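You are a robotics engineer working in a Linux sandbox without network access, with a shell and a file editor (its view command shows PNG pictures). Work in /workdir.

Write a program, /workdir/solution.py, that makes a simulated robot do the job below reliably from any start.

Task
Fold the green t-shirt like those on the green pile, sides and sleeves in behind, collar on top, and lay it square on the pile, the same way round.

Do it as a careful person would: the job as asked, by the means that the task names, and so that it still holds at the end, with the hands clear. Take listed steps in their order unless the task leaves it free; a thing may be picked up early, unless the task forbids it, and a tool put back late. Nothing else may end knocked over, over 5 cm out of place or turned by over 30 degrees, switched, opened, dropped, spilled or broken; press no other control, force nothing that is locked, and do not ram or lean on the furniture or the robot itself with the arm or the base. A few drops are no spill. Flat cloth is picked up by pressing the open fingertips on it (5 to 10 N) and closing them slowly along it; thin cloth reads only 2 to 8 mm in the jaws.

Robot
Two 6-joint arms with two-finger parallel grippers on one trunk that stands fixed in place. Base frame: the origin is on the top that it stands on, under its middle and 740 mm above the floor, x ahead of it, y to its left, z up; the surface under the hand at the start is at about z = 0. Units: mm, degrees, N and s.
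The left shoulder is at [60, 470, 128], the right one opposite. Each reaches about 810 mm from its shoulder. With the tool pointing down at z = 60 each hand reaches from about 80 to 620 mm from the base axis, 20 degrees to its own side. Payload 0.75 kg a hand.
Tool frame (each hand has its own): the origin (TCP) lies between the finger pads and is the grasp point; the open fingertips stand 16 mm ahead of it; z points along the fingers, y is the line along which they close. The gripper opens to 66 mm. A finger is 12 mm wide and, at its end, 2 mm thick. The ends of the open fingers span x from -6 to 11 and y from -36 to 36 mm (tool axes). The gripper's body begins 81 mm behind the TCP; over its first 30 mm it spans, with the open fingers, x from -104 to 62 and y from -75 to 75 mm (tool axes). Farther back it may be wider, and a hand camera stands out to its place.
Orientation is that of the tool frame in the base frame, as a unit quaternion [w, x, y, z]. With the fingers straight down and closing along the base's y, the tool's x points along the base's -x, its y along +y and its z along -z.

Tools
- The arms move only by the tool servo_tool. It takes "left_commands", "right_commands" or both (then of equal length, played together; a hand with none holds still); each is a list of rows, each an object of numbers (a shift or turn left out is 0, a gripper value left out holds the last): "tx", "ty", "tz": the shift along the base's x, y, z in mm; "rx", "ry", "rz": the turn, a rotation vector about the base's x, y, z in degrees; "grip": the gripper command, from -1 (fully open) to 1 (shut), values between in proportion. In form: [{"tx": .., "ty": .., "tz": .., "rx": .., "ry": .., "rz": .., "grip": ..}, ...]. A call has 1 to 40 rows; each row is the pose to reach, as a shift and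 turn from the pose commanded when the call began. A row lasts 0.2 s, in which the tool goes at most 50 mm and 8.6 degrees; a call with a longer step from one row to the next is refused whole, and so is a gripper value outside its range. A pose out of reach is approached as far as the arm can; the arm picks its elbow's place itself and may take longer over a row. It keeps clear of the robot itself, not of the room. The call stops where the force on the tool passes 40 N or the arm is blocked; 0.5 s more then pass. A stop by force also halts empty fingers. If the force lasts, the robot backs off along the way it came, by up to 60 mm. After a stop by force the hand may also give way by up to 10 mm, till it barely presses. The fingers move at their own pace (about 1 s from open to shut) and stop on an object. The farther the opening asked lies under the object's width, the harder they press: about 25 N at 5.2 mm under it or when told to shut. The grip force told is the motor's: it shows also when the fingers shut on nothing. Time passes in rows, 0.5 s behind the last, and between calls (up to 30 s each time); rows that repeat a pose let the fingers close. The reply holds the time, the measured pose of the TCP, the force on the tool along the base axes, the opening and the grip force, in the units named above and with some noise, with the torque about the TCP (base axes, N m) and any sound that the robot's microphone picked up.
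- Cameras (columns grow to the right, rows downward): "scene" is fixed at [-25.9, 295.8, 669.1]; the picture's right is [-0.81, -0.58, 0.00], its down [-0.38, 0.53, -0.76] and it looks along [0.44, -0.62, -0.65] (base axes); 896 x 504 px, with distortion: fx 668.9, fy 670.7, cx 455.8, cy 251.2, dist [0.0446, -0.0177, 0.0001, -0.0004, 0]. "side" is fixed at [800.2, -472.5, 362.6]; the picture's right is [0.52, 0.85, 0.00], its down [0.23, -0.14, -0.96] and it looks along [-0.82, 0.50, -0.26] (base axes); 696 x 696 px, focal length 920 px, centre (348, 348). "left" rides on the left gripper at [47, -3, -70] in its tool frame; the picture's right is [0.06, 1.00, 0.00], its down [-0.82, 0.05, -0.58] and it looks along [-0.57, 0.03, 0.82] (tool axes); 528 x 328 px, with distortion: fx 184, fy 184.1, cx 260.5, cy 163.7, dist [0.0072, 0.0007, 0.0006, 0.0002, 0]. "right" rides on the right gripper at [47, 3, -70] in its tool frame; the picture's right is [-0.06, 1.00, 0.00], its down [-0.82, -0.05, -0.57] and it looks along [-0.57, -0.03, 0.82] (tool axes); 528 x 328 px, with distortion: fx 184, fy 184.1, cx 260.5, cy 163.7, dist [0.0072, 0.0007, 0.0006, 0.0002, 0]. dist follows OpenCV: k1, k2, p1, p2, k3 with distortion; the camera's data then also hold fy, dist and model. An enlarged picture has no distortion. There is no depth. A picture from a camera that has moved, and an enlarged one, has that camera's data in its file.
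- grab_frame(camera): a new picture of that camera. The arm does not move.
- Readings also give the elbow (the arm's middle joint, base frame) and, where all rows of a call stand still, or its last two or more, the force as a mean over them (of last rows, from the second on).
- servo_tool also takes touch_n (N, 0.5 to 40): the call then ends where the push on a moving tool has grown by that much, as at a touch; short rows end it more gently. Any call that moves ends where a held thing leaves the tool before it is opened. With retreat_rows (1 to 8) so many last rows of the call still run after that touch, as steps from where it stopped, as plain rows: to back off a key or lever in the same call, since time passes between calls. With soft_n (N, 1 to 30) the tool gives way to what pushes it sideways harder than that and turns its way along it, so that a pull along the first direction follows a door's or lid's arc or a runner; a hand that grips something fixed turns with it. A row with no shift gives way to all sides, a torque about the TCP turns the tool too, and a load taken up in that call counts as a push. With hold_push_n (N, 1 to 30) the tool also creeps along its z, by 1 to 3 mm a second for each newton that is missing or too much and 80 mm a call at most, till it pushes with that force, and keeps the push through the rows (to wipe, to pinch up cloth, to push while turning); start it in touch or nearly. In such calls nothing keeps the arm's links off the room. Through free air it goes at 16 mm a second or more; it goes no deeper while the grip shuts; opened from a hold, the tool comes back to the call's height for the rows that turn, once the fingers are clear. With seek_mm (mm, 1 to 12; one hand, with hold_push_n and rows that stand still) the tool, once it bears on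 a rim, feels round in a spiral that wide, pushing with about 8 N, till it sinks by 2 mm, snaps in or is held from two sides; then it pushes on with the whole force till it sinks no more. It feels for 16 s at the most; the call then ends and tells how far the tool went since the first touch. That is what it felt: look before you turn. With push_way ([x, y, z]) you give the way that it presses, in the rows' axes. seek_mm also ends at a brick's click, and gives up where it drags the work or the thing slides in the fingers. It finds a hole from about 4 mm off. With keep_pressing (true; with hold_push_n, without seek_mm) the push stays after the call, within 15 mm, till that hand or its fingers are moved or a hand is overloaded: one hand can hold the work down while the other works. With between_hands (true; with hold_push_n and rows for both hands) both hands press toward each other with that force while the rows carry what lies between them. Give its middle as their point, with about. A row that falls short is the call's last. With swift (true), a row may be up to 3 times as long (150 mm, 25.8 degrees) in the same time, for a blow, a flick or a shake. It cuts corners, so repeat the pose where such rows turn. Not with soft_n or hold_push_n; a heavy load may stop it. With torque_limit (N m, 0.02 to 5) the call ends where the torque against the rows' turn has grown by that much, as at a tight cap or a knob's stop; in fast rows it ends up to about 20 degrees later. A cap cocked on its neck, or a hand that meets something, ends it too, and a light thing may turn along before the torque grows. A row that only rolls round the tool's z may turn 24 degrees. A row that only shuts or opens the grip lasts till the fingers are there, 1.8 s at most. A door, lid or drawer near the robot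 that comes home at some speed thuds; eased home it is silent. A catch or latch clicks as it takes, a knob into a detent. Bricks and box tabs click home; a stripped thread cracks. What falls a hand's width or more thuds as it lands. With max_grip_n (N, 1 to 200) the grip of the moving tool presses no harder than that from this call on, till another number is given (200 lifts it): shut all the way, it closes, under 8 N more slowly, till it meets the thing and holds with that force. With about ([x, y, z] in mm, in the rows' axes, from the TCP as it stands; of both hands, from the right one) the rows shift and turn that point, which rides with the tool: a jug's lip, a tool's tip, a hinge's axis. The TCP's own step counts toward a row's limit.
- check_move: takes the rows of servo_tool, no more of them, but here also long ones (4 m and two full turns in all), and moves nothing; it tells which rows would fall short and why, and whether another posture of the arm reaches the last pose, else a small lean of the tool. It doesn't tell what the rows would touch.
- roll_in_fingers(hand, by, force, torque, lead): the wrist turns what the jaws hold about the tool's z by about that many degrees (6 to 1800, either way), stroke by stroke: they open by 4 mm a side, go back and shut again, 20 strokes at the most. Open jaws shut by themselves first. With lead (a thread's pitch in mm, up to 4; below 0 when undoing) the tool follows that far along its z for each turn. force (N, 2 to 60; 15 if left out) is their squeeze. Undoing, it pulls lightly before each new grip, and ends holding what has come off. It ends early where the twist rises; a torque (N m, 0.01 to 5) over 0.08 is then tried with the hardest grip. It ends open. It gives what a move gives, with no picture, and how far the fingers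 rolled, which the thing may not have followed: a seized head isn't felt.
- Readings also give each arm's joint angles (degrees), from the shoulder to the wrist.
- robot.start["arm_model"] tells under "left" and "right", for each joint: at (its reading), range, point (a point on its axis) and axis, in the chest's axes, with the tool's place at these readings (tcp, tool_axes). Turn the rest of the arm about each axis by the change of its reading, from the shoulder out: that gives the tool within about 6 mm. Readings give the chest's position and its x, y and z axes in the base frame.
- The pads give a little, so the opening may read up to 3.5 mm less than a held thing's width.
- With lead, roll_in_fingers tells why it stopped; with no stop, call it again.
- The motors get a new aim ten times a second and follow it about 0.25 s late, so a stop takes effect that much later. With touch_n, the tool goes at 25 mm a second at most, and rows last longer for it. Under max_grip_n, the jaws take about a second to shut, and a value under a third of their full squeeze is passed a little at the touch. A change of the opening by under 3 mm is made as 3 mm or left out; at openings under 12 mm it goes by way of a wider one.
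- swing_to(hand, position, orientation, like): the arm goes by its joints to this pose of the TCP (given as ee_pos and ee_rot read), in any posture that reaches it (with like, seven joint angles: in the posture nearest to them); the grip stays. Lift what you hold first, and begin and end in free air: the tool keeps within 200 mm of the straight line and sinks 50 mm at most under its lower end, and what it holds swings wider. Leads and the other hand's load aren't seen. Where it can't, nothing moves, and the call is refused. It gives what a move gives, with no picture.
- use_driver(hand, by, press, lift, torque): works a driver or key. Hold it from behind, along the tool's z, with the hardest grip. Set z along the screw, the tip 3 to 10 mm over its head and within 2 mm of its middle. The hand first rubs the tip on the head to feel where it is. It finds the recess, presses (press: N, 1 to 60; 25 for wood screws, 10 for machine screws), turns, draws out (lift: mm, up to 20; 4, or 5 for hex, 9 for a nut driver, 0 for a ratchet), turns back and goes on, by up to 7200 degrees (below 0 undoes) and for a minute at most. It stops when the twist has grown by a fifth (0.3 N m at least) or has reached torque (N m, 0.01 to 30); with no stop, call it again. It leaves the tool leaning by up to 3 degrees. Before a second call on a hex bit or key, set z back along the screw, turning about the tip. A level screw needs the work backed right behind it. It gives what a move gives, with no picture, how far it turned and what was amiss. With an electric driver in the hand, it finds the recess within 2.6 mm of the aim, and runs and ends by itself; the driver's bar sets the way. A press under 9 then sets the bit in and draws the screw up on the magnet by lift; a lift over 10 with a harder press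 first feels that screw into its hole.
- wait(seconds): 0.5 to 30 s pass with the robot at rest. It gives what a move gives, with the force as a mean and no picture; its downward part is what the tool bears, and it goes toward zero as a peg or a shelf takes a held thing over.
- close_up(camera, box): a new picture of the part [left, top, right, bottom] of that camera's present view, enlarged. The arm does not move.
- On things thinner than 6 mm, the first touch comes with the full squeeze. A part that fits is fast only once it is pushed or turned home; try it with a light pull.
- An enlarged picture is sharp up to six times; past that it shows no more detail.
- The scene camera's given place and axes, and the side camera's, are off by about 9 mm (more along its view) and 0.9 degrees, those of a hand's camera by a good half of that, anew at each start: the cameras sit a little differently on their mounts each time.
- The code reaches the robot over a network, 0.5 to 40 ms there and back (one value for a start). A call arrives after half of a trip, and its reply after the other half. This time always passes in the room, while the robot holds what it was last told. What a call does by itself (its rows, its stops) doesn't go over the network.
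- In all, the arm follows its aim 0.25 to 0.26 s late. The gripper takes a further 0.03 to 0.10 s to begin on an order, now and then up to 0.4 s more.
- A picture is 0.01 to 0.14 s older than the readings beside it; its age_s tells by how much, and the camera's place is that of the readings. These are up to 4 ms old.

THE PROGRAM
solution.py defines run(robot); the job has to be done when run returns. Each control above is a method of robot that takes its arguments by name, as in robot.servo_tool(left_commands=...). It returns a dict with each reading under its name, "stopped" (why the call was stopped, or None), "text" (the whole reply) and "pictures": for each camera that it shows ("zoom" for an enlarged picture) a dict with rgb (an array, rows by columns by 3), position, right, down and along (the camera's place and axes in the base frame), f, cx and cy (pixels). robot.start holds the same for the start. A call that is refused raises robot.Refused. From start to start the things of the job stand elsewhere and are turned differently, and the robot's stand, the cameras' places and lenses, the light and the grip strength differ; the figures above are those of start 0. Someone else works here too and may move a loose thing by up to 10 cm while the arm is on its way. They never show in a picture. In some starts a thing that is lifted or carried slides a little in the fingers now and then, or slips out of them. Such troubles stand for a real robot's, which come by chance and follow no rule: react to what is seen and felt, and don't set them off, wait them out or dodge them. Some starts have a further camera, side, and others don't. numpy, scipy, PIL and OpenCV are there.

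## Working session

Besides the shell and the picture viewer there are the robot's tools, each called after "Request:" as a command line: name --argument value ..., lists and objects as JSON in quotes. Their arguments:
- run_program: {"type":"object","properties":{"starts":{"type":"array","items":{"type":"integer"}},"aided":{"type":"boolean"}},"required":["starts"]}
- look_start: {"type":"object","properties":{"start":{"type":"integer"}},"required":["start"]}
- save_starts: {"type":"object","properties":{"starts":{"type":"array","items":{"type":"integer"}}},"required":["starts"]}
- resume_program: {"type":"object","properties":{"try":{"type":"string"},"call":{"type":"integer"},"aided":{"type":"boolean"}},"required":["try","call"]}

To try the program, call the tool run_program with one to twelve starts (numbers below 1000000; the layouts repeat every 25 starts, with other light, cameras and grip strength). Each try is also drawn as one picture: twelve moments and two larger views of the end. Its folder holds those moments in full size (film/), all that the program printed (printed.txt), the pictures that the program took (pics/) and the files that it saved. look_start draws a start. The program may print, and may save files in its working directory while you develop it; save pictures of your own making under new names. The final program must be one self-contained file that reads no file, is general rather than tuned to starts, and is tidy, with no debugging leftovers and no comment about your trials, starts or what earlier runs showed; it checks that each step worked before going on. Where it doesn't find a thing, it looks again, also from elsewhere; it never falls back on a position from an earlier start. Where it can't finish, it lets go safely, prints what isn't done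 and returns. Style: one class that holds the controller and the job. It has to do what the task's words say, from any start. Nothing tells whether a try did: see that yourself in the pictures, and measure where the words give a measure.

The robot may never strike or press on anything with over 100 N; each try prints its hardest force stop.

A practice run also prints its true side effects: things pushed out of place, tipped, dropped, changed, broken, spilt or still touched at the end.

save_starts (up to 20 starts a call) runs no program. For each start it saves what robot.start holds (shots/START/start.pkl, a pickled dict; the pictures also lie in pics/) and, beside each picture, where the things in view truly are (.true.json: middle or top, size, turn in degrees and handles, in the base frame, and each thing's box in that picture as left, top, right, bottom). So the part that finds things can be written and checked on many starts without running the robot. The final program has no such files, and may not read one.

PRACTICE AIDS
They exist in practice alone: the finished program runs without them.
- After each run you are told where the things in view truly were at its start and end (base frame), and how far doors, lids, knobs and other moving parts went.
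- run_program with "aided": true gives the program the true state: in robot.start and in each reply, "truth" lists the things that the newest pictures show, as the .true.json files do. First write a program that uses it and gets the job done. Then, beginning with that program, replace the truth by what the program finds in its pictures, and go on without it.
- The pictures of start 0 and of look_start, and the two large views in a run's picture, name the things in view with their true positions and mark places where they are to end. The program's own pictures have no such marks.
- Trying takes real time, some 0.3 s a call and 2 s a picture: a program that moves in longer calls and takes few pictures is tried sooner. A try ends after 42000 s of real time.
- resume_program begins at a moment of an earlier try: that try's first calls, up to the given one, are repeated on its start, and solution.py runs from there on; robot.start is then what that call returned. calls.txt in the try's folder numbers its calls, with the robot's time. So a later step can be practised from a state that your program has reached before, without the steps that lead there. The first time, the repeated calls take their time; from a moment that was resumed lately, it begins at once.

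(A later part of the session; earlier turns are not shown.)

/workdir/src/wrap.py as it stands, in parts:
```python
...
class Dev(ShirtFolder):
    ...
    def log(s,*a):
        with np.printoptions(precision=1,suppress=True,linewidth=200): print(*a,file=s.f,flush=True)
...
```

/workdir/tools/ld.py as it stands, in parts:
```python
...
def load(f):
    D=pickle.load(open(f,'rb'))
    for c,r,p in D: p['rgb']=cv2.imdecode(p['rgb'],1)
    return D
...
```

View /workdir/view/a.jpg

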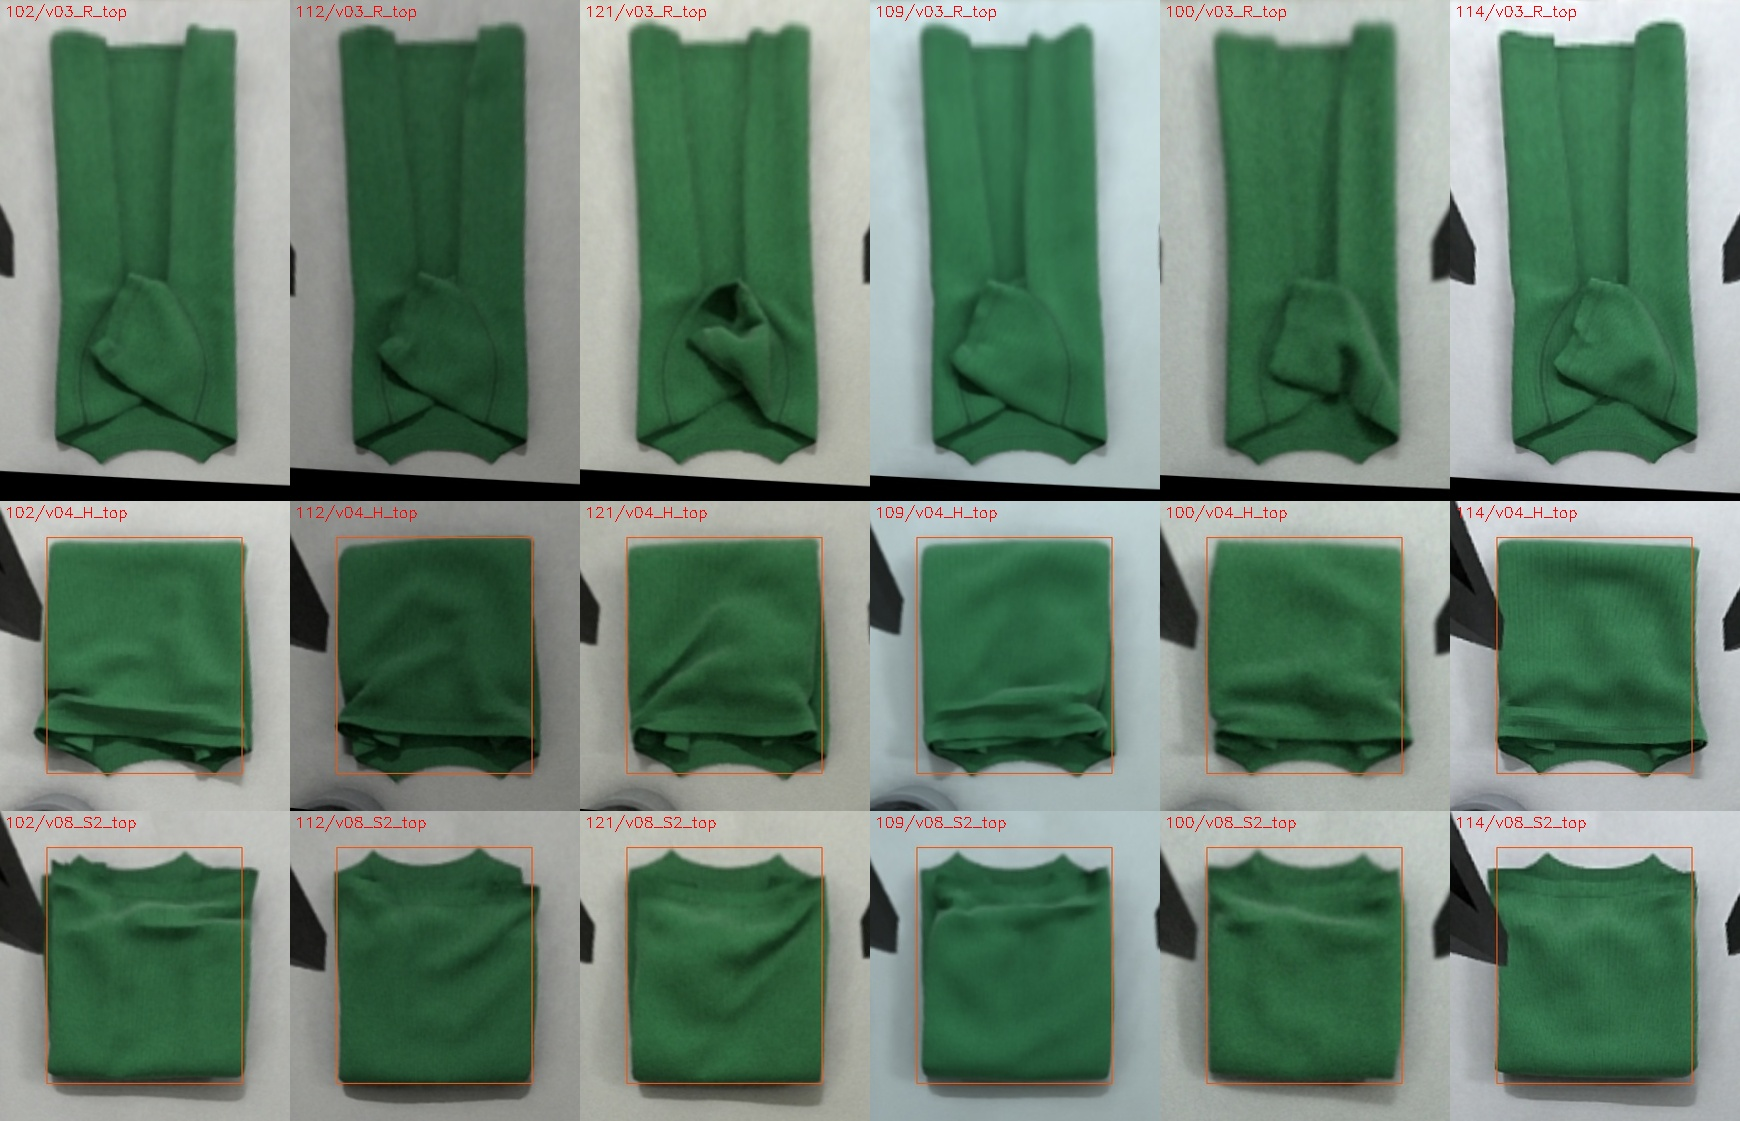

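```bash
cd /workdir && cat > tools/hem.py <<'E'
import sys,glob,re,pickle,numpy as np
np.set_printoptions(precision=0,suppress=True,linewidth=200)
num=lambda s:np.array([float(x) for x in re.findall(r'-?\d+\.?\d*',s)])
R=[]
for run in sys.argv[1:]:
  for d in sorted(glob.glob(f'/workdir/runs/{run}_start*')):
    L=open(d+'/log.txt').read().split('\n')
    if sum(l.startswith('STRIP') for l in L)!=1: continue
    V=pickle.load(open(d+'/views.pkl','rb')); T=[[q for q in t if q['name']=='green t-shirt'] for v,e,t in V]; T=[t[0] for t in T if t]
    k=min(i for i,t in enumerate(T) if t['lies_open']<0.4); a,b=T[k-1],T[k]
    c=np.array(a['corners']); c=c[np.argsort(c[:,0])]; sh,hm=c[:2,1].mean(),c[2:,1].mean()
    move=(np.array(b['own_corners'])[:2]-np.array(a['own_corners'])[:2])[:,1]; neck=b['neck'][1]-a['neck'][1]
    i=[k for k,l in enumerate(L) if l.startswith('STRIP')][0]; j=[k for k,l in enumerate(L) if l.startswith('BOX H')][0]
    H={h:[np.array(m.group(1).split()+m.group(2).split(),float) for l in L[i:j] for m in [re.match(r't=\S+ n=\d+ %s want \[(.*?)\] err \[(.*?)\]'%h,l)] if m] for h in 'lr'}
    pin={h:H[h][2+(h=='r')] for h in 'lr'}; end={h:H[h][4+(h=='r')] for h in 'lr'}
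    cmd=np.array([end[h][1]-pin[h][1] for h in 'lr']); lag=np.array([end[h][7]-pin[h][7] for h in 'lr'])
    s=num([l for l in L if l.startswith('shirt')][0])[:3]
    off=move.mean()-neck-(sh-hm)
    R.append([off,s[1]+100,s[2],s[0]-279,cmd.mean()-(sh-hm),lag.mean(),(move-cmd-lag).mean(),neck])
    print(d[14:],'off %5.1f'%off,'| shirt %.0f %.0f %.1f'%tuple(s),'| need %5.1f cmd'%(sh-hm),cmd,'lag',lag,'rest',move-cmd-lag,'neck',neck,'W sh/hem',np.ptp(c[:2,1]),np.ptp(c[2:,1]))
R=np.array(R); np.set_printoptions(precision=2); print('off dy dh dx cmd-need lag rest neck\n',R.mean(0),R.std(0),np.corrcoef(R.T)[0],sep='\n')
E
python3 tools/hem.py 018 019 020
```

```text
018_start62 off  -6.0 | shirt 281 -99 -0.4 | need  -0.5 cmd [2. 2.] lag [-0. -2.] rest [ -2. -13.] neck 0.0 W sh/hem 178.0 191.0
018_start63 off   6.5 | shirt 282 -100 -0.2 | need  -4.0 cmd [-4. -4.] lag [ 2. -1.] rest [8. 6.] neck 1.0 W sh/hem 189.0 175.0
018_start64 off   4.5 | shirt 286 -96 0.3 | need  -0.5 cmd [-3. -3.] lag [ 4. -4.] rest [11. -3.] neck -3.0 W sh/hem 190.0 191.0
018_start65 off  -5.0 | shirt 286 -104 -0.1 | need  -6.5 cmd [-5. -5.] lag [-0. -4.] rest [-6. -8.] neck -3.0 W sh/hem 172.0 183.0
018_start67 off  -3.0 | shirt 286 -104 -0.7 | need  -2.5 cmd [4. 4.] lag [ 0. -3.] rest [ -8. -10.] neck -1.0 W sh/hem 182.0 191.0
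018_start68 off   1.5 | shirt 287 -101 -0.5 | need  -4.0 cmd [-2. -2.] lag [ 2. -1.] rest [ 4. -4.] neck 1.0 W sh/hem 178.0 200.0
018_start70 off  -7.0 | shirt 280 -104 0.3 | need  -3.0 cmd [-5. -5.] lag [-1. -2.] rest [-6. -3.] neck -1.0 W sh/hem 173.0 179.0
018_start72 off -12.5 | shirt 280 -103 0.3 | need  -4.5 cmd [-8. -8.] lag [-1. -4.] rest [ -2. -17.] neck -3.0 W sh/hem 170.0 169.0
018_start73 off  -4.0 | shirt 285 -102 -0.9 | need  -3.5 cmd [3. 3.] lag [ 1. -2.] rest [-10. -12.] neck -1.0 W sh/hem 183.0 196.0
019_start77 off  11.0 | shirt 288 -94 0.4 | need   1.0 cmd [-1. -1.] lag [ 3. -1.] rest [10.  6.] neck -4.0 W sh/hem 191.0 193.0
019_start78 off -14.5 | shirt 285 -100 0.3 | need  -7.5 cmd [-10. -10.] lag [-0. -2.] rest [ -8. -18.] neck -2.0 W sh/hem 179.0 182.0
019_start81 off   3.0 | shirt 286 -101 0.3 | need -10.0 cmd [-13. -13.] lag [ 0. -2.] rest [ 3. 15.] neck 2.0 W sh/hem 174.0 180.0
019_start84 off -14.5 | shirt 284 -103 -0.1 | need  -4.5 cmd [-4. -4.] lag [ 0. -1.] rest [-14. -18.] neck -1.0 W sh/hem 181.0 182.0
019_start86 off -13.0 | shirt 284 -102 0.3 | need   0.0 cmd [-3. -3.] lag [ 1. -2.] rest [-12. -13.] neck -3.0 W sh/hem 182.0 180.0
019_start88 off   0.5 | shirt 283 -101 -0.0 | need   4.0 cmd [1. 1.] lag [ 0. -2.] rest [-1. 10.] neck 0.0 W sh/hem 174.0 182.0
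019_start89 off  -9.0 | shirt 286 -96 0.5 | need   0.0 cmd [-5. -5.] lag [-1. -3.] rest [-9. -2.] neck -3.0 W sh/hem 179.0 205.0
019_start90 off -14.5 | shirt 285 -103 -0.2 | need   3.5 cmd [2. 2.] lag [ 0. -3.] rest [ -9. -22.] neck -4.0 W sh/hem 163.0 172.0
019_start93 off  -4.5 | shirt 284 -101 -0.3 | need   0.5 cmd [-1. -1.] lag [ 1. -1.] rest [-3. -3.] neck 0.0 W sh/hem 184.0 177.0
019_start95 off -11.0 | shirt 279 -102 0.2 | need  -4.0 cmd [-7. -7.] lag [-0. -3.] rest [-1. -6.] neck 2.0 W sh/hem 188.0 180.0
019_start96 off  -6.0 | shirt 284 -98 0.1 | need -10.5 cmd [-14. -14.] lag [ 2. -2.] rest [-3. -4.] neck -1.0 W sh/hem 181.0 180.0
019_start97 off  -7.5 | shirt 279 -104 0.4 | need  -2.5 cmd [-4. -4.] lag [ 0. -2.] rest [ -6. -10.] neck -3.0 W sh/hem 172.0 167.0
020_start100 off   1.5 | shirt 280 -102 0.3 | need   3.0 cmd [2. 2.] lag [-1. -0.] rest [ 3. -0.] neck -2.0 W sh/hem 177.0 189.0
020_start102 off  12.5 | shirt 288 -92 -0.1 | need   1.5 cmd [3. 3.] lag [ 1. -0.] rest [17.  1.] neck -2.0 W sh/hem 188.0 191.0
020_start103 off  -8.0 | shirt 287 -99 -0.0 | need  -8.5 cmd [-10. -10.] lag [-0. -4.] rest [  3. -13.] neck -1.0 W sh/hem 189.0 176.0
020_start109 off  -5.5 | shirt 286 -103 -0.6 | need  -4.5 cmd [-2. -2.] lag [-1. -4.] rest [-12. -14.] neck -7.0 W sh/hem 173.0 178.0
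020_start111 off  -2.5 | shirt 281 -103 0.3 | need  -4.0 cmd [-7. -7.] lag [ 0. -2.] rest [-5. -1.] neck -4.0 W sh/hem 183.0 189.0
020_start112 off   6.5 | shirt 280 -99 -0.4 | need   0.5 cmd [3. 3.] lag [-1. -3.] rest [ 0. -2.] neck -7.0 W sh/hem 180.0 191.0
020_start113 off   3.0 | shirt 282 -101 -0.2 | need  -4.5 cmd [-4. -4.] lag [ 2. -1.] rest [-4.  2.] neck -3.0 W sh/hem 191.0 182.0
020_start114 off  -3.0 | shirt 285 -98 0.6 | need  -7.5 cmd [-11. -11.] lag [ 2. -3.] rest [ 4. -6.] neck -2.0 W sh/hem 188.0 191.0
020_start115 off  -3.5 | shirt 286 -103 -0.4 | need  -5.0 cmd [-2. -2.] lag [ 2. -3.] rest [-7. -8.] neck -2.0 W sh/hem 181.0 191.0
020_start118 off  -9.0 | shirt 286 -101 -0.2 | need   0.0 cmd [-2. -2.] lag [ 1. -2.] rest [ -6. -10.] neck -2.0 W sh/hem 189.0 195.0
020_start120 off  -7.5 | shirt 280 -103 0.2 | need  -8.5 cmd [-11. -11.] lag [ 2. -2.] rest [  2. -10.] neck 1.0 W sh/hem 182.0 179.0
020_start121 off   0.5 | shirt 282 -97 -0.1 | need  -3.5 cmd [-5. -5.] lag [ 2. -0.] rest [3. 1.] neck 1.0 W sh/hem 187.0 184.0
off dy dh dx cmd-need lag rest neck

[-3.64 -0.56 -0.02  4.7  -0.63 -0.81 -3.92 -1.73]
[7.03 2.94 0.37 2.68 2.78 0.91 6.83 2.15]
[ 1.    0.57 -0.11  0.24  0.22  0.5   0.87 -0.02]
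```

```bash
cd /workdir && cat src/core.py
```

```text
from types import SimpleNamespace

import cv2
import numpy as np
from scipy.ndimage import map_coordinates
from scipy.spatial.transform import Rotation

HANDS = ("left", "right")
SIDE = {"left": 1, "right": -1}
PARK = {"left": [300, 400, 280, -20, 0, 0], "right": [300, -420, 280, 20, 0, 0]}
UP = np.array([0.0, 0.0, 1.0])
ALONG, ACROSS = 0, 1
TIP = 16.0            # fingertips ahead of the TCP
OPENING = 66.0
STEP = 2.0            # mesh of the grids on which pictures are measured
CLOTH_Z = 2.5         # height at which the border of flat cloth is seen
ELBOW_ROOM = 65.0     # an elbow swings no farther out than this beyond its shoulder, clear of a wall

EASE = 8.0                                  # extra width between the side folds, for the cloth in their bends
CUFF_DROP = {"left": 28.0, "right": 36.0}   # a cuff is let go this high, clear of the layers under it
HEM_SHORT = 24.0                            # the hem is laid this far short of the neck's tips
HOLD_BACK = 46.0                            # the folded shirt is held this far behind the neck's tips
BITE = 28.0                                 # and this far in from its sides
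TAUT = 8.0
RELEASE = {"left": 18.0, "right": 26.0}     # it is let go this high over the pile; the stretched right arm sags
STROKE = {"left": 16.0, "right": 23.0}
WORK_SPOT = np.array([258.0, -135.0])       # both hands can take the folded shirt here
PILE_SPOT = 145.0, 5.0                      # y and heading at which both hands reach over the pile

# Half the outline of a t-shirt, (along from its middle toward the hem, across), as a first guess for the fit:
# neck line, shoulder, the cuff's two ends, armpit, hem corner.
TEE = np.array([[-209, 0], [-212, 25], [-218, 42], [-226, 52], [-212, 70], [-187, 135], [-157, 195],
                [-115, 263], [-21, 204], [-38, 166], [226, 166]], float)
NECK, CUFF_TOP, CUFF_LOW, ARMPIT, HEM = 3, 7, 8, 9, 10

# Expected size of an arm's errors: six joint zeros, then the turn and shift of its camera on the mount.
ARM_SPREAD = np.r_[np.radians([1.5, 1.5, 1.5, 2.5, 2.0, 2.5]), np.radians([0.5] * 3), [3.0] * 3]


class ShirtFolder:
    class Failed(Exception):
        """A step could not be done."""

    def __init__(self, robot):
        self.robot = robot
        self.state = robot.start
        self.links, self.mount, self.errors, self.aim, self.yaw, self.taken = {}, {}, {}, {}, {}, {}
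        self.shirt = self.pile = self.packet = self.top = self.narrowest = None
        for hand in HANDS:
            model = robot.start["arm_model"][hand]
            points = np.array(model["point"] + [model["tcp"]], float) + robot.start["chest position"]
            shoulder, elbow, wrist, tcp = points[[1, 3, 5, 7]]
            self.links[hand] = shoulder, *np.linalg.norm([elbow - shoulder, wrist - elbow, tcp - wrist], axis=1)
            self.aim[hand] = self.reading(hand)
            self.mount[hand] = np.linalg.inv(self.aim[hand]) @ self.given_pose(robot.start["pictures"][hand])
            self.errors[hand] = np.zeros(12)
            self.yaw[hand] = 0.0

    # ------------------------------------------------------------------ geometry

    @staticmethod
    def frame(rotation, position):
        pose = np.eye(4)
        pose[:3, :3], pose[:3, 3] = rotation, position
        return pose

    @staticmethod
    def turn(vector):
        return cv2.Rodrigues(np.asarray(vector, float))[0]

    @staticmethod
    def way(degrees):
        return np.array([np.cos(np.radians(degrees)), np.sin(np.radians(degrees))])

    def axes(self, degrees):
        return np.array([self.way(degrees), self.way(degrees + 90)])

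    @staticmethod
    def heading(vector):
        return np.degrees(np.arctan2(vector[1], vector[0]))

    def pose_of(self, place):
        """A place is (x, y, z of the fingertips, yaw, lean of the tips toward x, toward y)."""
        rotation = (self.turn(np.radians([place[5], -place[4], 0])) @ self.turn(UP * np.radians(place[3]))
                    @ np.diag([-1.0, 1.0, -1.0]))
        return self.frame(rotation, place[:3] - TIP * rotation[:, 2])

    def place_of(self, pose, near_yaw):
        fingers = pose[:3, 2]
        lean = fingers[:2] / max(np.hypot(*fingers[:2]), 1e-9) * np.degrees(np.arccos(np.clip(-fingers[2], -1, 1)))
        yaw = self.heading(self.turn(np.radians([-lean[1], lean[0], 0])) @ -pose[:3, 0])
        return np.r_[pose[:3, 3] + TIP * fingers, near_yaw + (yaw - near_yaw + 180) % 360 - 180, lean]

    def joints(self, hand, pose):
        """The six joint axes, and a point on each, with the tool at this pose."""
        shoulder, upper, fore, tool = self.links[hand]
        wrist = pose[:3, 3] - tool * pose[:3, 2]
        span = np.linalg.norm(wrist - shoulder)
        out = (wrist - shoulder) / span
        pitch = np.array([-out[1], out[0], 0]) / np.hypot(*out[:2])
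        along = (upper ** 2 - fore ** 2 + span ** 2) / (2 * span)
        elbow = shoulder + out * along + np.cross(out, pitch) * np.sqrt(max(upper ** 2 - along ** 2, 0))
        forearm = (wrist - elbow) / np.linalg.norm(wrist - elbow)
        bend = np.cross(forearm, pose[:3, 2])
        axes = UP, pitch, pitch, forearm, bend / np.linalg.norm(bend), pose[:3, 2]
        return axes, (shoulder, shoulder, elbow, wrist, wrist, wrist)

    def true_pose(self, hand, pose, errors=None, joints=None):
        """Where the tool is when the motors read this pose."""
        errors = self.errors[hand] if errors is None else errors
        change = np.eye(4)
        for axis, point, angle in zip(*(joints or self.joints(hand, pose)), errors):
            rotation = self.turn(axis * angle)
            change = change @ self.frame(rotation, point - rotation @ point)
        return change @ pose

    def motor_pose(self, hand, place):
        """What the motors must read for the fingertips to be at this place."""
        wanted = pose = self.pose_of(place)
        for _ in range(3):
            pose = pose @ np.linalg.inv(self.true_pose(hand, pose)) @ wanted
        return pose

    def reading(self, hand):
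        w, x, y, z = self.state[hand + "_ee_rot"]
        return self.frame(Rotation.from_quat([x, y, z, w]).as_matrix(), self.state[hand + "_ee_pos"])

    def where(self, hand):
        return self.place_of(self.true_pose(hand, self.reading(hand)), self.yaw[hand])

    def aimed(self, hand):
        return self.place_of(self.true_pose(hand, self.aim[hand]), self.yaw[hand])

    def spare_reach(self, hand, place):
        shoulder, upper, fore, tool = self.links[hand]
        pose = self.motor_pose(hand, place)
        return upper + fore - np.linalg.norm(pose[:3, 3] - tool * pose[:3, 2] - shoulder)

    def reachable(self, hand, place, margin=7):
        """The place, with the fingers leaning as far as it takes to keep arm, wrist and elbow within their room."""
        place, shoulder = np.array(place, float), self.links[hand][0]
        outward = (place[:2] - shoulder[:2]) / np.linalg.norm(place[:2] - shoulder[:2])
        for _ in range(60):
            axes, points = self.joints(hand, self.motor_pose(hand, place))
            if self.spare_reach(hand, place) < margin or axes[3] @ axes[5] < np.cos(np.radians(116)):
                place[4:] += outward
            elif SIDE[hand] * (points[2] - shoulder)[1] > ELBOW_ROOM:
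                place[4:] -= outward
            else:
                break
        return place

    # ------------------------------------------------------------------ motion

    def rows_through(self, starts, legs, speed):
        """Places row by row for hands that go through their waypoints in step."""
        rows = {hand: [] for hand in legs}
        last = dict(starts)
        for index in range(max(map(len, legs.values()))):
            goals = {hand: np.asarray(way[min(index, len(way) - 1)], float) for hand, way in legs.items()}
            steps = [goals[hand] - last[hand] for hand in legs]
            count = max(1, *(int(np.ceil(max(np.linalg.norm(s[:3]) / speed, np.linalg.norm(s[3:]) / 7.8)))
                             for s in steps))
            for hand, step in zip(legs, steps):
                rows[hand] += [last[hand] + step * (k + 1) / count for k in range(count)]
            last = goals
        return rows

    def play(self, rows, grips=None, **options):
        """Send rows of places as shifts from the pose last aimed at. Grips are openings in mm; the last one holds."""
        for first in range(0, len(next(iter(rows.values()))), 40):
            commands = {}
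            for hand, places in rows.items():
                base, commands[hand + "_commands"] = self.aim[hand], []
                for index, place in enumerate(places[first:first + 40], first):
                    pose = self.motor_pose(hand, place)
                    twist = Rotation.from_matrix(pose[:3, :3] @ base[:3, :3].T).as_rotvec(degrees=True)
                    row = dict(zip(("tx", "ty", "tz", "rx", "ry", "rz"),
                                   map(float, (*(pose[:3, 3] - base[:3, 3]), *twist))))
                    if grips and hand in grips:
                        opening = np.take(grips[hand], index, mode="clip")
                        row["grip"] = float(np.clip(1 - 2 * opening / OPENING, -1, 1))
                    commands[hand + "_commands"].append(row)
                self.aim[hand], self.yaw[hand] = pose, place[3]
            self.state = self.robot.servo_tool(**commands, **options)
            if self.state["stopped"] or "out of reach" in self.state["text"]:
                for hand in rows:
                    self.aim[hand] = self.reading(hand)
                return False
        return True

    def move(self, legs, speed=44.0, grips=None, free=True, **options):
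        """Go through waypoints. A free hand starts from where it is, which takes out what it lagged behind."""
        if free:
            self.aim.update({hand: self.reading(hand) for hand in legs})
        return self.play(self.rows_through({hand: self.aimed(hand) for hand in legs}, legs, speed), grips, **options)

    def go(self, legs, **options):
        return self.move({hand: [self.reachable(hand, place) for place in way] for hand, way in legs.items()}, **options)

    def drag(self, hand, stretches, force, speed):
        """Press the fingertips down and slide them through stretches of places, at whatever height they bear."""
        press = dict(hold_push_n=force, push_way=[0, 0, -1])
        self.play({hand: [self.aimed(hand)] * 5}, **press)
        for places in stretches:
            level = self.where(hand)[2]
            if not self.go({hand: [np.r_[place[:2], level, place[3:]] for place in places]}, speed=speed, **press):
                break

    def rise(self, hands, height):
        self.go({hand: [self.where(hand) + np.r_[height * UP, 0, 0, 0]] for hand in hands})

    def park(self, *hands):
        self.go({hand: [PARK[hand]] for hand in hands}, grips=dict.fromkeys(hands, OPENING))

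    # ------------------------------------------------------------------ pictures

    def given_pose(self, picture):
        left, _, right = np.linalg.svd(np.array([picture["right"], picture["down"], picture["along"]], float).T)
        return self.frame(left @ right, picture["position"])

    def look(self, hand):
        picture = self.robot.grab_frame(camera=hand)["pictures"][hand]
        return self.view_of(hand, picture)

    def look_from(self, hand, place):
        self.go({hand: [place]}, grips={hand: OPENING})
        self.state = self.robot.wait(seconds=0.5)
        return self.look(hand)

    def view_of(self, hand, picture):
        view = dict(picture, hand=hand, tool=self.given_pose(picture) @ np.linalg.inv(self.mount[hand]))
        view["joints"] = self.joints(hand, view["tool"])
        view["lens"] = (np.array([[picture["f"], 0, picture["cx"]], [0, picture.get("fy", picture["f"]), picture["cy"]],
                                  [0, 0, 1.0]]), np.array(picture.get("dist", np.zeros(5)), float))
        return view

    def camera_pose(self, view, errors=None):
        hand = view["hand"]
        errors = self.errors[hand] if errors is None else errors
        return (self.true_pose(hand, view["tool"], errors, view["joints"]) @ self.mount[hand]
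                @ self.frame(self.turn(errors[6:9]), errors[9:]))

    @staticmethod
    def rays(view, pixels):
        flat = cv2.undistortPoints(np.asarray(pixels, float).reshape(-1, 1, 2), *view["lens"]).reshape(-1, 2)
        return np.c_[flat, np.ones(len(flat))]

    @staticmethod
    def on_level(camera, rays, height):
        ways = rays @ camera[:3, :3].T
        return camera[:2, 3] + ways[:, :2] * ((height - camera[2, 3]) / np.minimum(ways[:, 2], -0.02))[:, None]

    def pixels_of(self, view, points):
        camera = self.camera_pose(view)
        local = (points - camera[:3, 3]) @ camera[:3, :3]
        x, y = (local[..., k] / np.maximum(local[..., 2], 1.0) for k in (0, 1))
        matrix, (k1, k2, p1, p2, _) = view["lens"]
        square = np.minimum(x * x + y * y, 5.0)
        scale = 1 + k1 * square + k2 * square ** 2
        x, y = (x * scale + 2 * p1 * x * y + p2 * (square + 2 * x * x),
                y * scale + 2 * p2 * x * y + p1 * (square + 2 * y * y))
        return (matrix[0, 0] * x + matrix[0, 2]).astype(np.float32), (matrix[1, 1] * y + matrix[1, 2]).astype(np.float32)

    @staticmethod
    def is_green(rgb):
        smooth = cv2.GaussianBlur(rgb.astype(np.float32), (0, 0), 0.7)
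        return (smooth[..., 1] - smooth[..., ::2].max(axis=2)) / (smooth[..., 1] + 12) > 0.16

    def border(self, view):
        """Rays to the border between green cloth and the light top, and to points just outside it."""
        green = self.is_green(view["rgb"]).astype(np.uint8)
        contours = [c[:, 0] for c in cv2.findContours(green, cv2.RETR_EXTERNAL, cv2.CHAIN_APPROX_NONE)[0]
                    if cv2.contourArea(c) > 200]
        if not contours:
            return np.zeros((0, 3)), np.zeros((0, 3))
        points = np.vstack(contours)[::3]
        points = points[(points > 4).all(axis=1) & (points < np.array(green.shape[::-1]) - 5).all(axis=1)]
        slope = np.dstack(np.gradient(cv2.GaussianBlur(green.astype(np.float32), (0, 0), 1.5))[::-1])
        outward = -slope[points[:, 1], points[:, 0]]
        outward /= np.linalg.norm(outward, axis=1, keepdims=True) + 1e-9
        offsets = np.arange(-3, 4.01, 0.5)
        samples = points[:, None] + outward[:, None] * offsets[:, None]
        profile = map_coordinates(view["rgb"][..., ::2].sum(axis=2, dtype=float), samples.T[::-1], order=1).T
        dark, light = profile[:, :2].mean(axis=1), profile[:, -2:].mean(axis=1)
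        share = np.clip((light[:, None] - profile) / (light - dark + 1e-6)[:, None], 0, 1)
        points = points + outward * (offsets[0] - 0.25 + 0.5 * share.sum(axis=1))[:, None]
        clear = (light > dark + 60) & (light > 140)
        if not clear.any():
            return np.zeros((0, 3)), np.zeros((0, 3))
        return self.rays(view, points[clear]), self.rays(view, (points + outward[:, ::-1] * [-1, 1])[clear])

    def plan_view(self, view, grid, height):
        """The picture redrawn on a grid of table points, and for each: 1 cloth, -1 bare, 0 hidden."""
        columns, rows = self.pixels_of(view, np.dstack([grid, np.full(grid.shape[:2], height)]))
        light = cv2.erode(cv2.blur(view["rgb"], (3, 3)).min(axis=2), np.ones((2, 2))) > 62
        kind = np.where(self.is_green(view["rgb"]), 1.0, -1.0 * light).astype(np.float32)
        return cv2.remap(view["rgb"], columns, rows, cv2.INTER_LINEAR), cv2.remap(kind, columns, rows, cv2.INTER_LINEAR)

    def grid(self, middle, heading, half_length, half_width, step):
        """Table points in rows along the heading and columns to its left."""
        along, across = np.meshgrid(np.arange(-half_length, half_length + 0.1, step),
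                                    np.arange(-half_width, half_width + 0.1, step), indexing="ij")
        return middle + along[..., None] * self.way(heading) + across[..., None] * self.way(heading + 90)

    # ------------------------------------------------------------------ the open shirt and the arms' errors

    def outline(self, shirt):
        """A shirt is (x, y, heading from neck to hem, its half outline); this gives its corners, anticlockwise."""
        half = shirt[3:].reshape(-1, 2)
        whole = np.vstack([half[:0:-1], half * [1, -1]])
        return shirt[:2] + whole @ np.array([self.way(shirt[2]), self.way(shirt[2] + 90)])

    def match_shirt(self, view):
        """The rough place of the open shirt in one picture, or None."""
        step, reach = 6.0, 372.0
        grid = self.grid(np.array([300.0, 0.0]), 0, 600, 840, step)
        kind = self.plan_view(view, grid, CLOTH_Z)[1]
        best = 0.35, None
        for heading in range(-180, 180, 5):
            corners = np.int32((self.outline(np.r_[0, 0, heading, TEE.ravel()])[:, ::-1] + reach) / step + 0.5)
            inside = cv2.fillPoly(np.zeros((int(2 * reach / step) + 1,) * 2, np.float32), [corners], 1.0)
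            score = cv2.matchTemplate(kind, 2 * inside - cv2.dilate(inside, np.ones((9, 9))), cv2.TM_CCORR)
            row, column = np.unravel_index(score.argmax(), score.shape)
            if score.max() / inside.sum() > best[0]:
                best = score.max() / inside.sum(), np.r_[grid[row, column] + reach, heading, TEE.ravel()]
        return best[1]

    def nearest_sides(self, view, errors, corners):
        """For each border point of a view: the side of the outline that it faces alike, and how far off it is."""
        camera = self.camera_pose(view, errors)
        points, ahead = (self.on_level(camera, rays, CLOTH_Z) for rays in view["border"])
        tangents = (points - ahead) / np.linalg.norm(ahead - points, axis=1, keepdims=True)
        sides = np.roll(corners, -1, axis=0) - corners
        lengths = np.linalg.norm(sides, axis=1)
        offsets = points[:, None] - corners
        share = np.clip((offsets * sides).sum(axis=2) / lengths ** 2, 0, 1)
        gaps = np.linalg.norm(offsets - share[..., None] * sides, axis=2)
        gaps[tangents @ (sides / lengths[:, None]).T < 0.75] = 1e3
        pixel = np.linalg.norm(np.c_[points - camera[:2, 3], np.full(len(points), camera[2, 3])], axis=1) / view["f"]
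        return gaps.argmin(axis=1), gaps.min(axis=1), pixel

    def adjust(self, views, shirt, gates, fit_arms=True):
        """Fit the shirt's outline and both arms' errors to the borders in all views."""
        guess = np.r_[shirt[:3], TEE.ravel(), np.zeros(24)]
        shape_spread = np.full(TEE.shape, 8.0)
        shape_spread[0, 1] = 0.01
        spread = np.r_[200, 200, 30, shape_spread.ravel(), ARM_SPREAD, ARM_SPREAD]
        values = np.r_[shirt, self.errors["left"], self.errors["right"]]
        own = {"left": slice(len(shirt), len(shirt) + 12), "right": slice(len(shirt) + 12, None)}
        free = np.arange(len(values) if fit_arms else 3)
        for gate in gates:
            normal, pull = np.diag(spread ** -2.0), (guess - values) / spread ** 2
            nudges = np.diag(spread * 1e-4)
            outlines = [self.outline((values + nudge)[:len(shirt)]) for nudge in nudges[:len(shirt)]]
            corners = self.outline(values[:len(shirt)])
            for view in views:
                part = own[view["hand"]]
                side, gap, pixel = self.nearest_sides(view, values[part], corners)
                near = gap < gate
                view["matched"] = np.sum(gap < 3)
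                side, pixel, rays = side[near], pixel[near], view["border"][0][near]

                def misfit(corners, points):
                    run, off = (np.roll(corners, -1, axis=0) - corners)[side], points - corners[side]
                    return (run[:, 0] * off[:, 1] - run[:, 1] * off[:, 0]) / np.linalg.norm(run, axis=1)

                points = self.on_level(self.camera_pose(view, values[part]), rays, CLOTH_Z)
                now = misfit(corners, points)
                slopes = np.zeros((len(now), len(values)))
                for k, other in enumerate(outlines):
                    slopes[:, k] = (misfit(other, points) - now) / nudges[k, k]
                for k in range(len(values))[part]:
                    camera = self.camera_pose(view, (values + nudges[k])[part])
                    slopes[:, k] = (misfit(corners, self.on_level(camera, rays, CLOTH_Z)) - now) / nudges[k, k]
                weight = 1 / (9 * (1 + (0.5 * pixel) ** 2 + (gate / 6) ** 2) * (1 + (3 * now / gate) ** 2))
                normal += slopes.T * weight @ slopes
                pull -= slopes.T @ (weight * now)
            values[free] += np.linalg.solve(normal[np.ix_(free, free)], pull[free])
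        for hand in HANDS:
            self.errors[hand] = values[own[hand]]
        return values[:len(shirt)]
```

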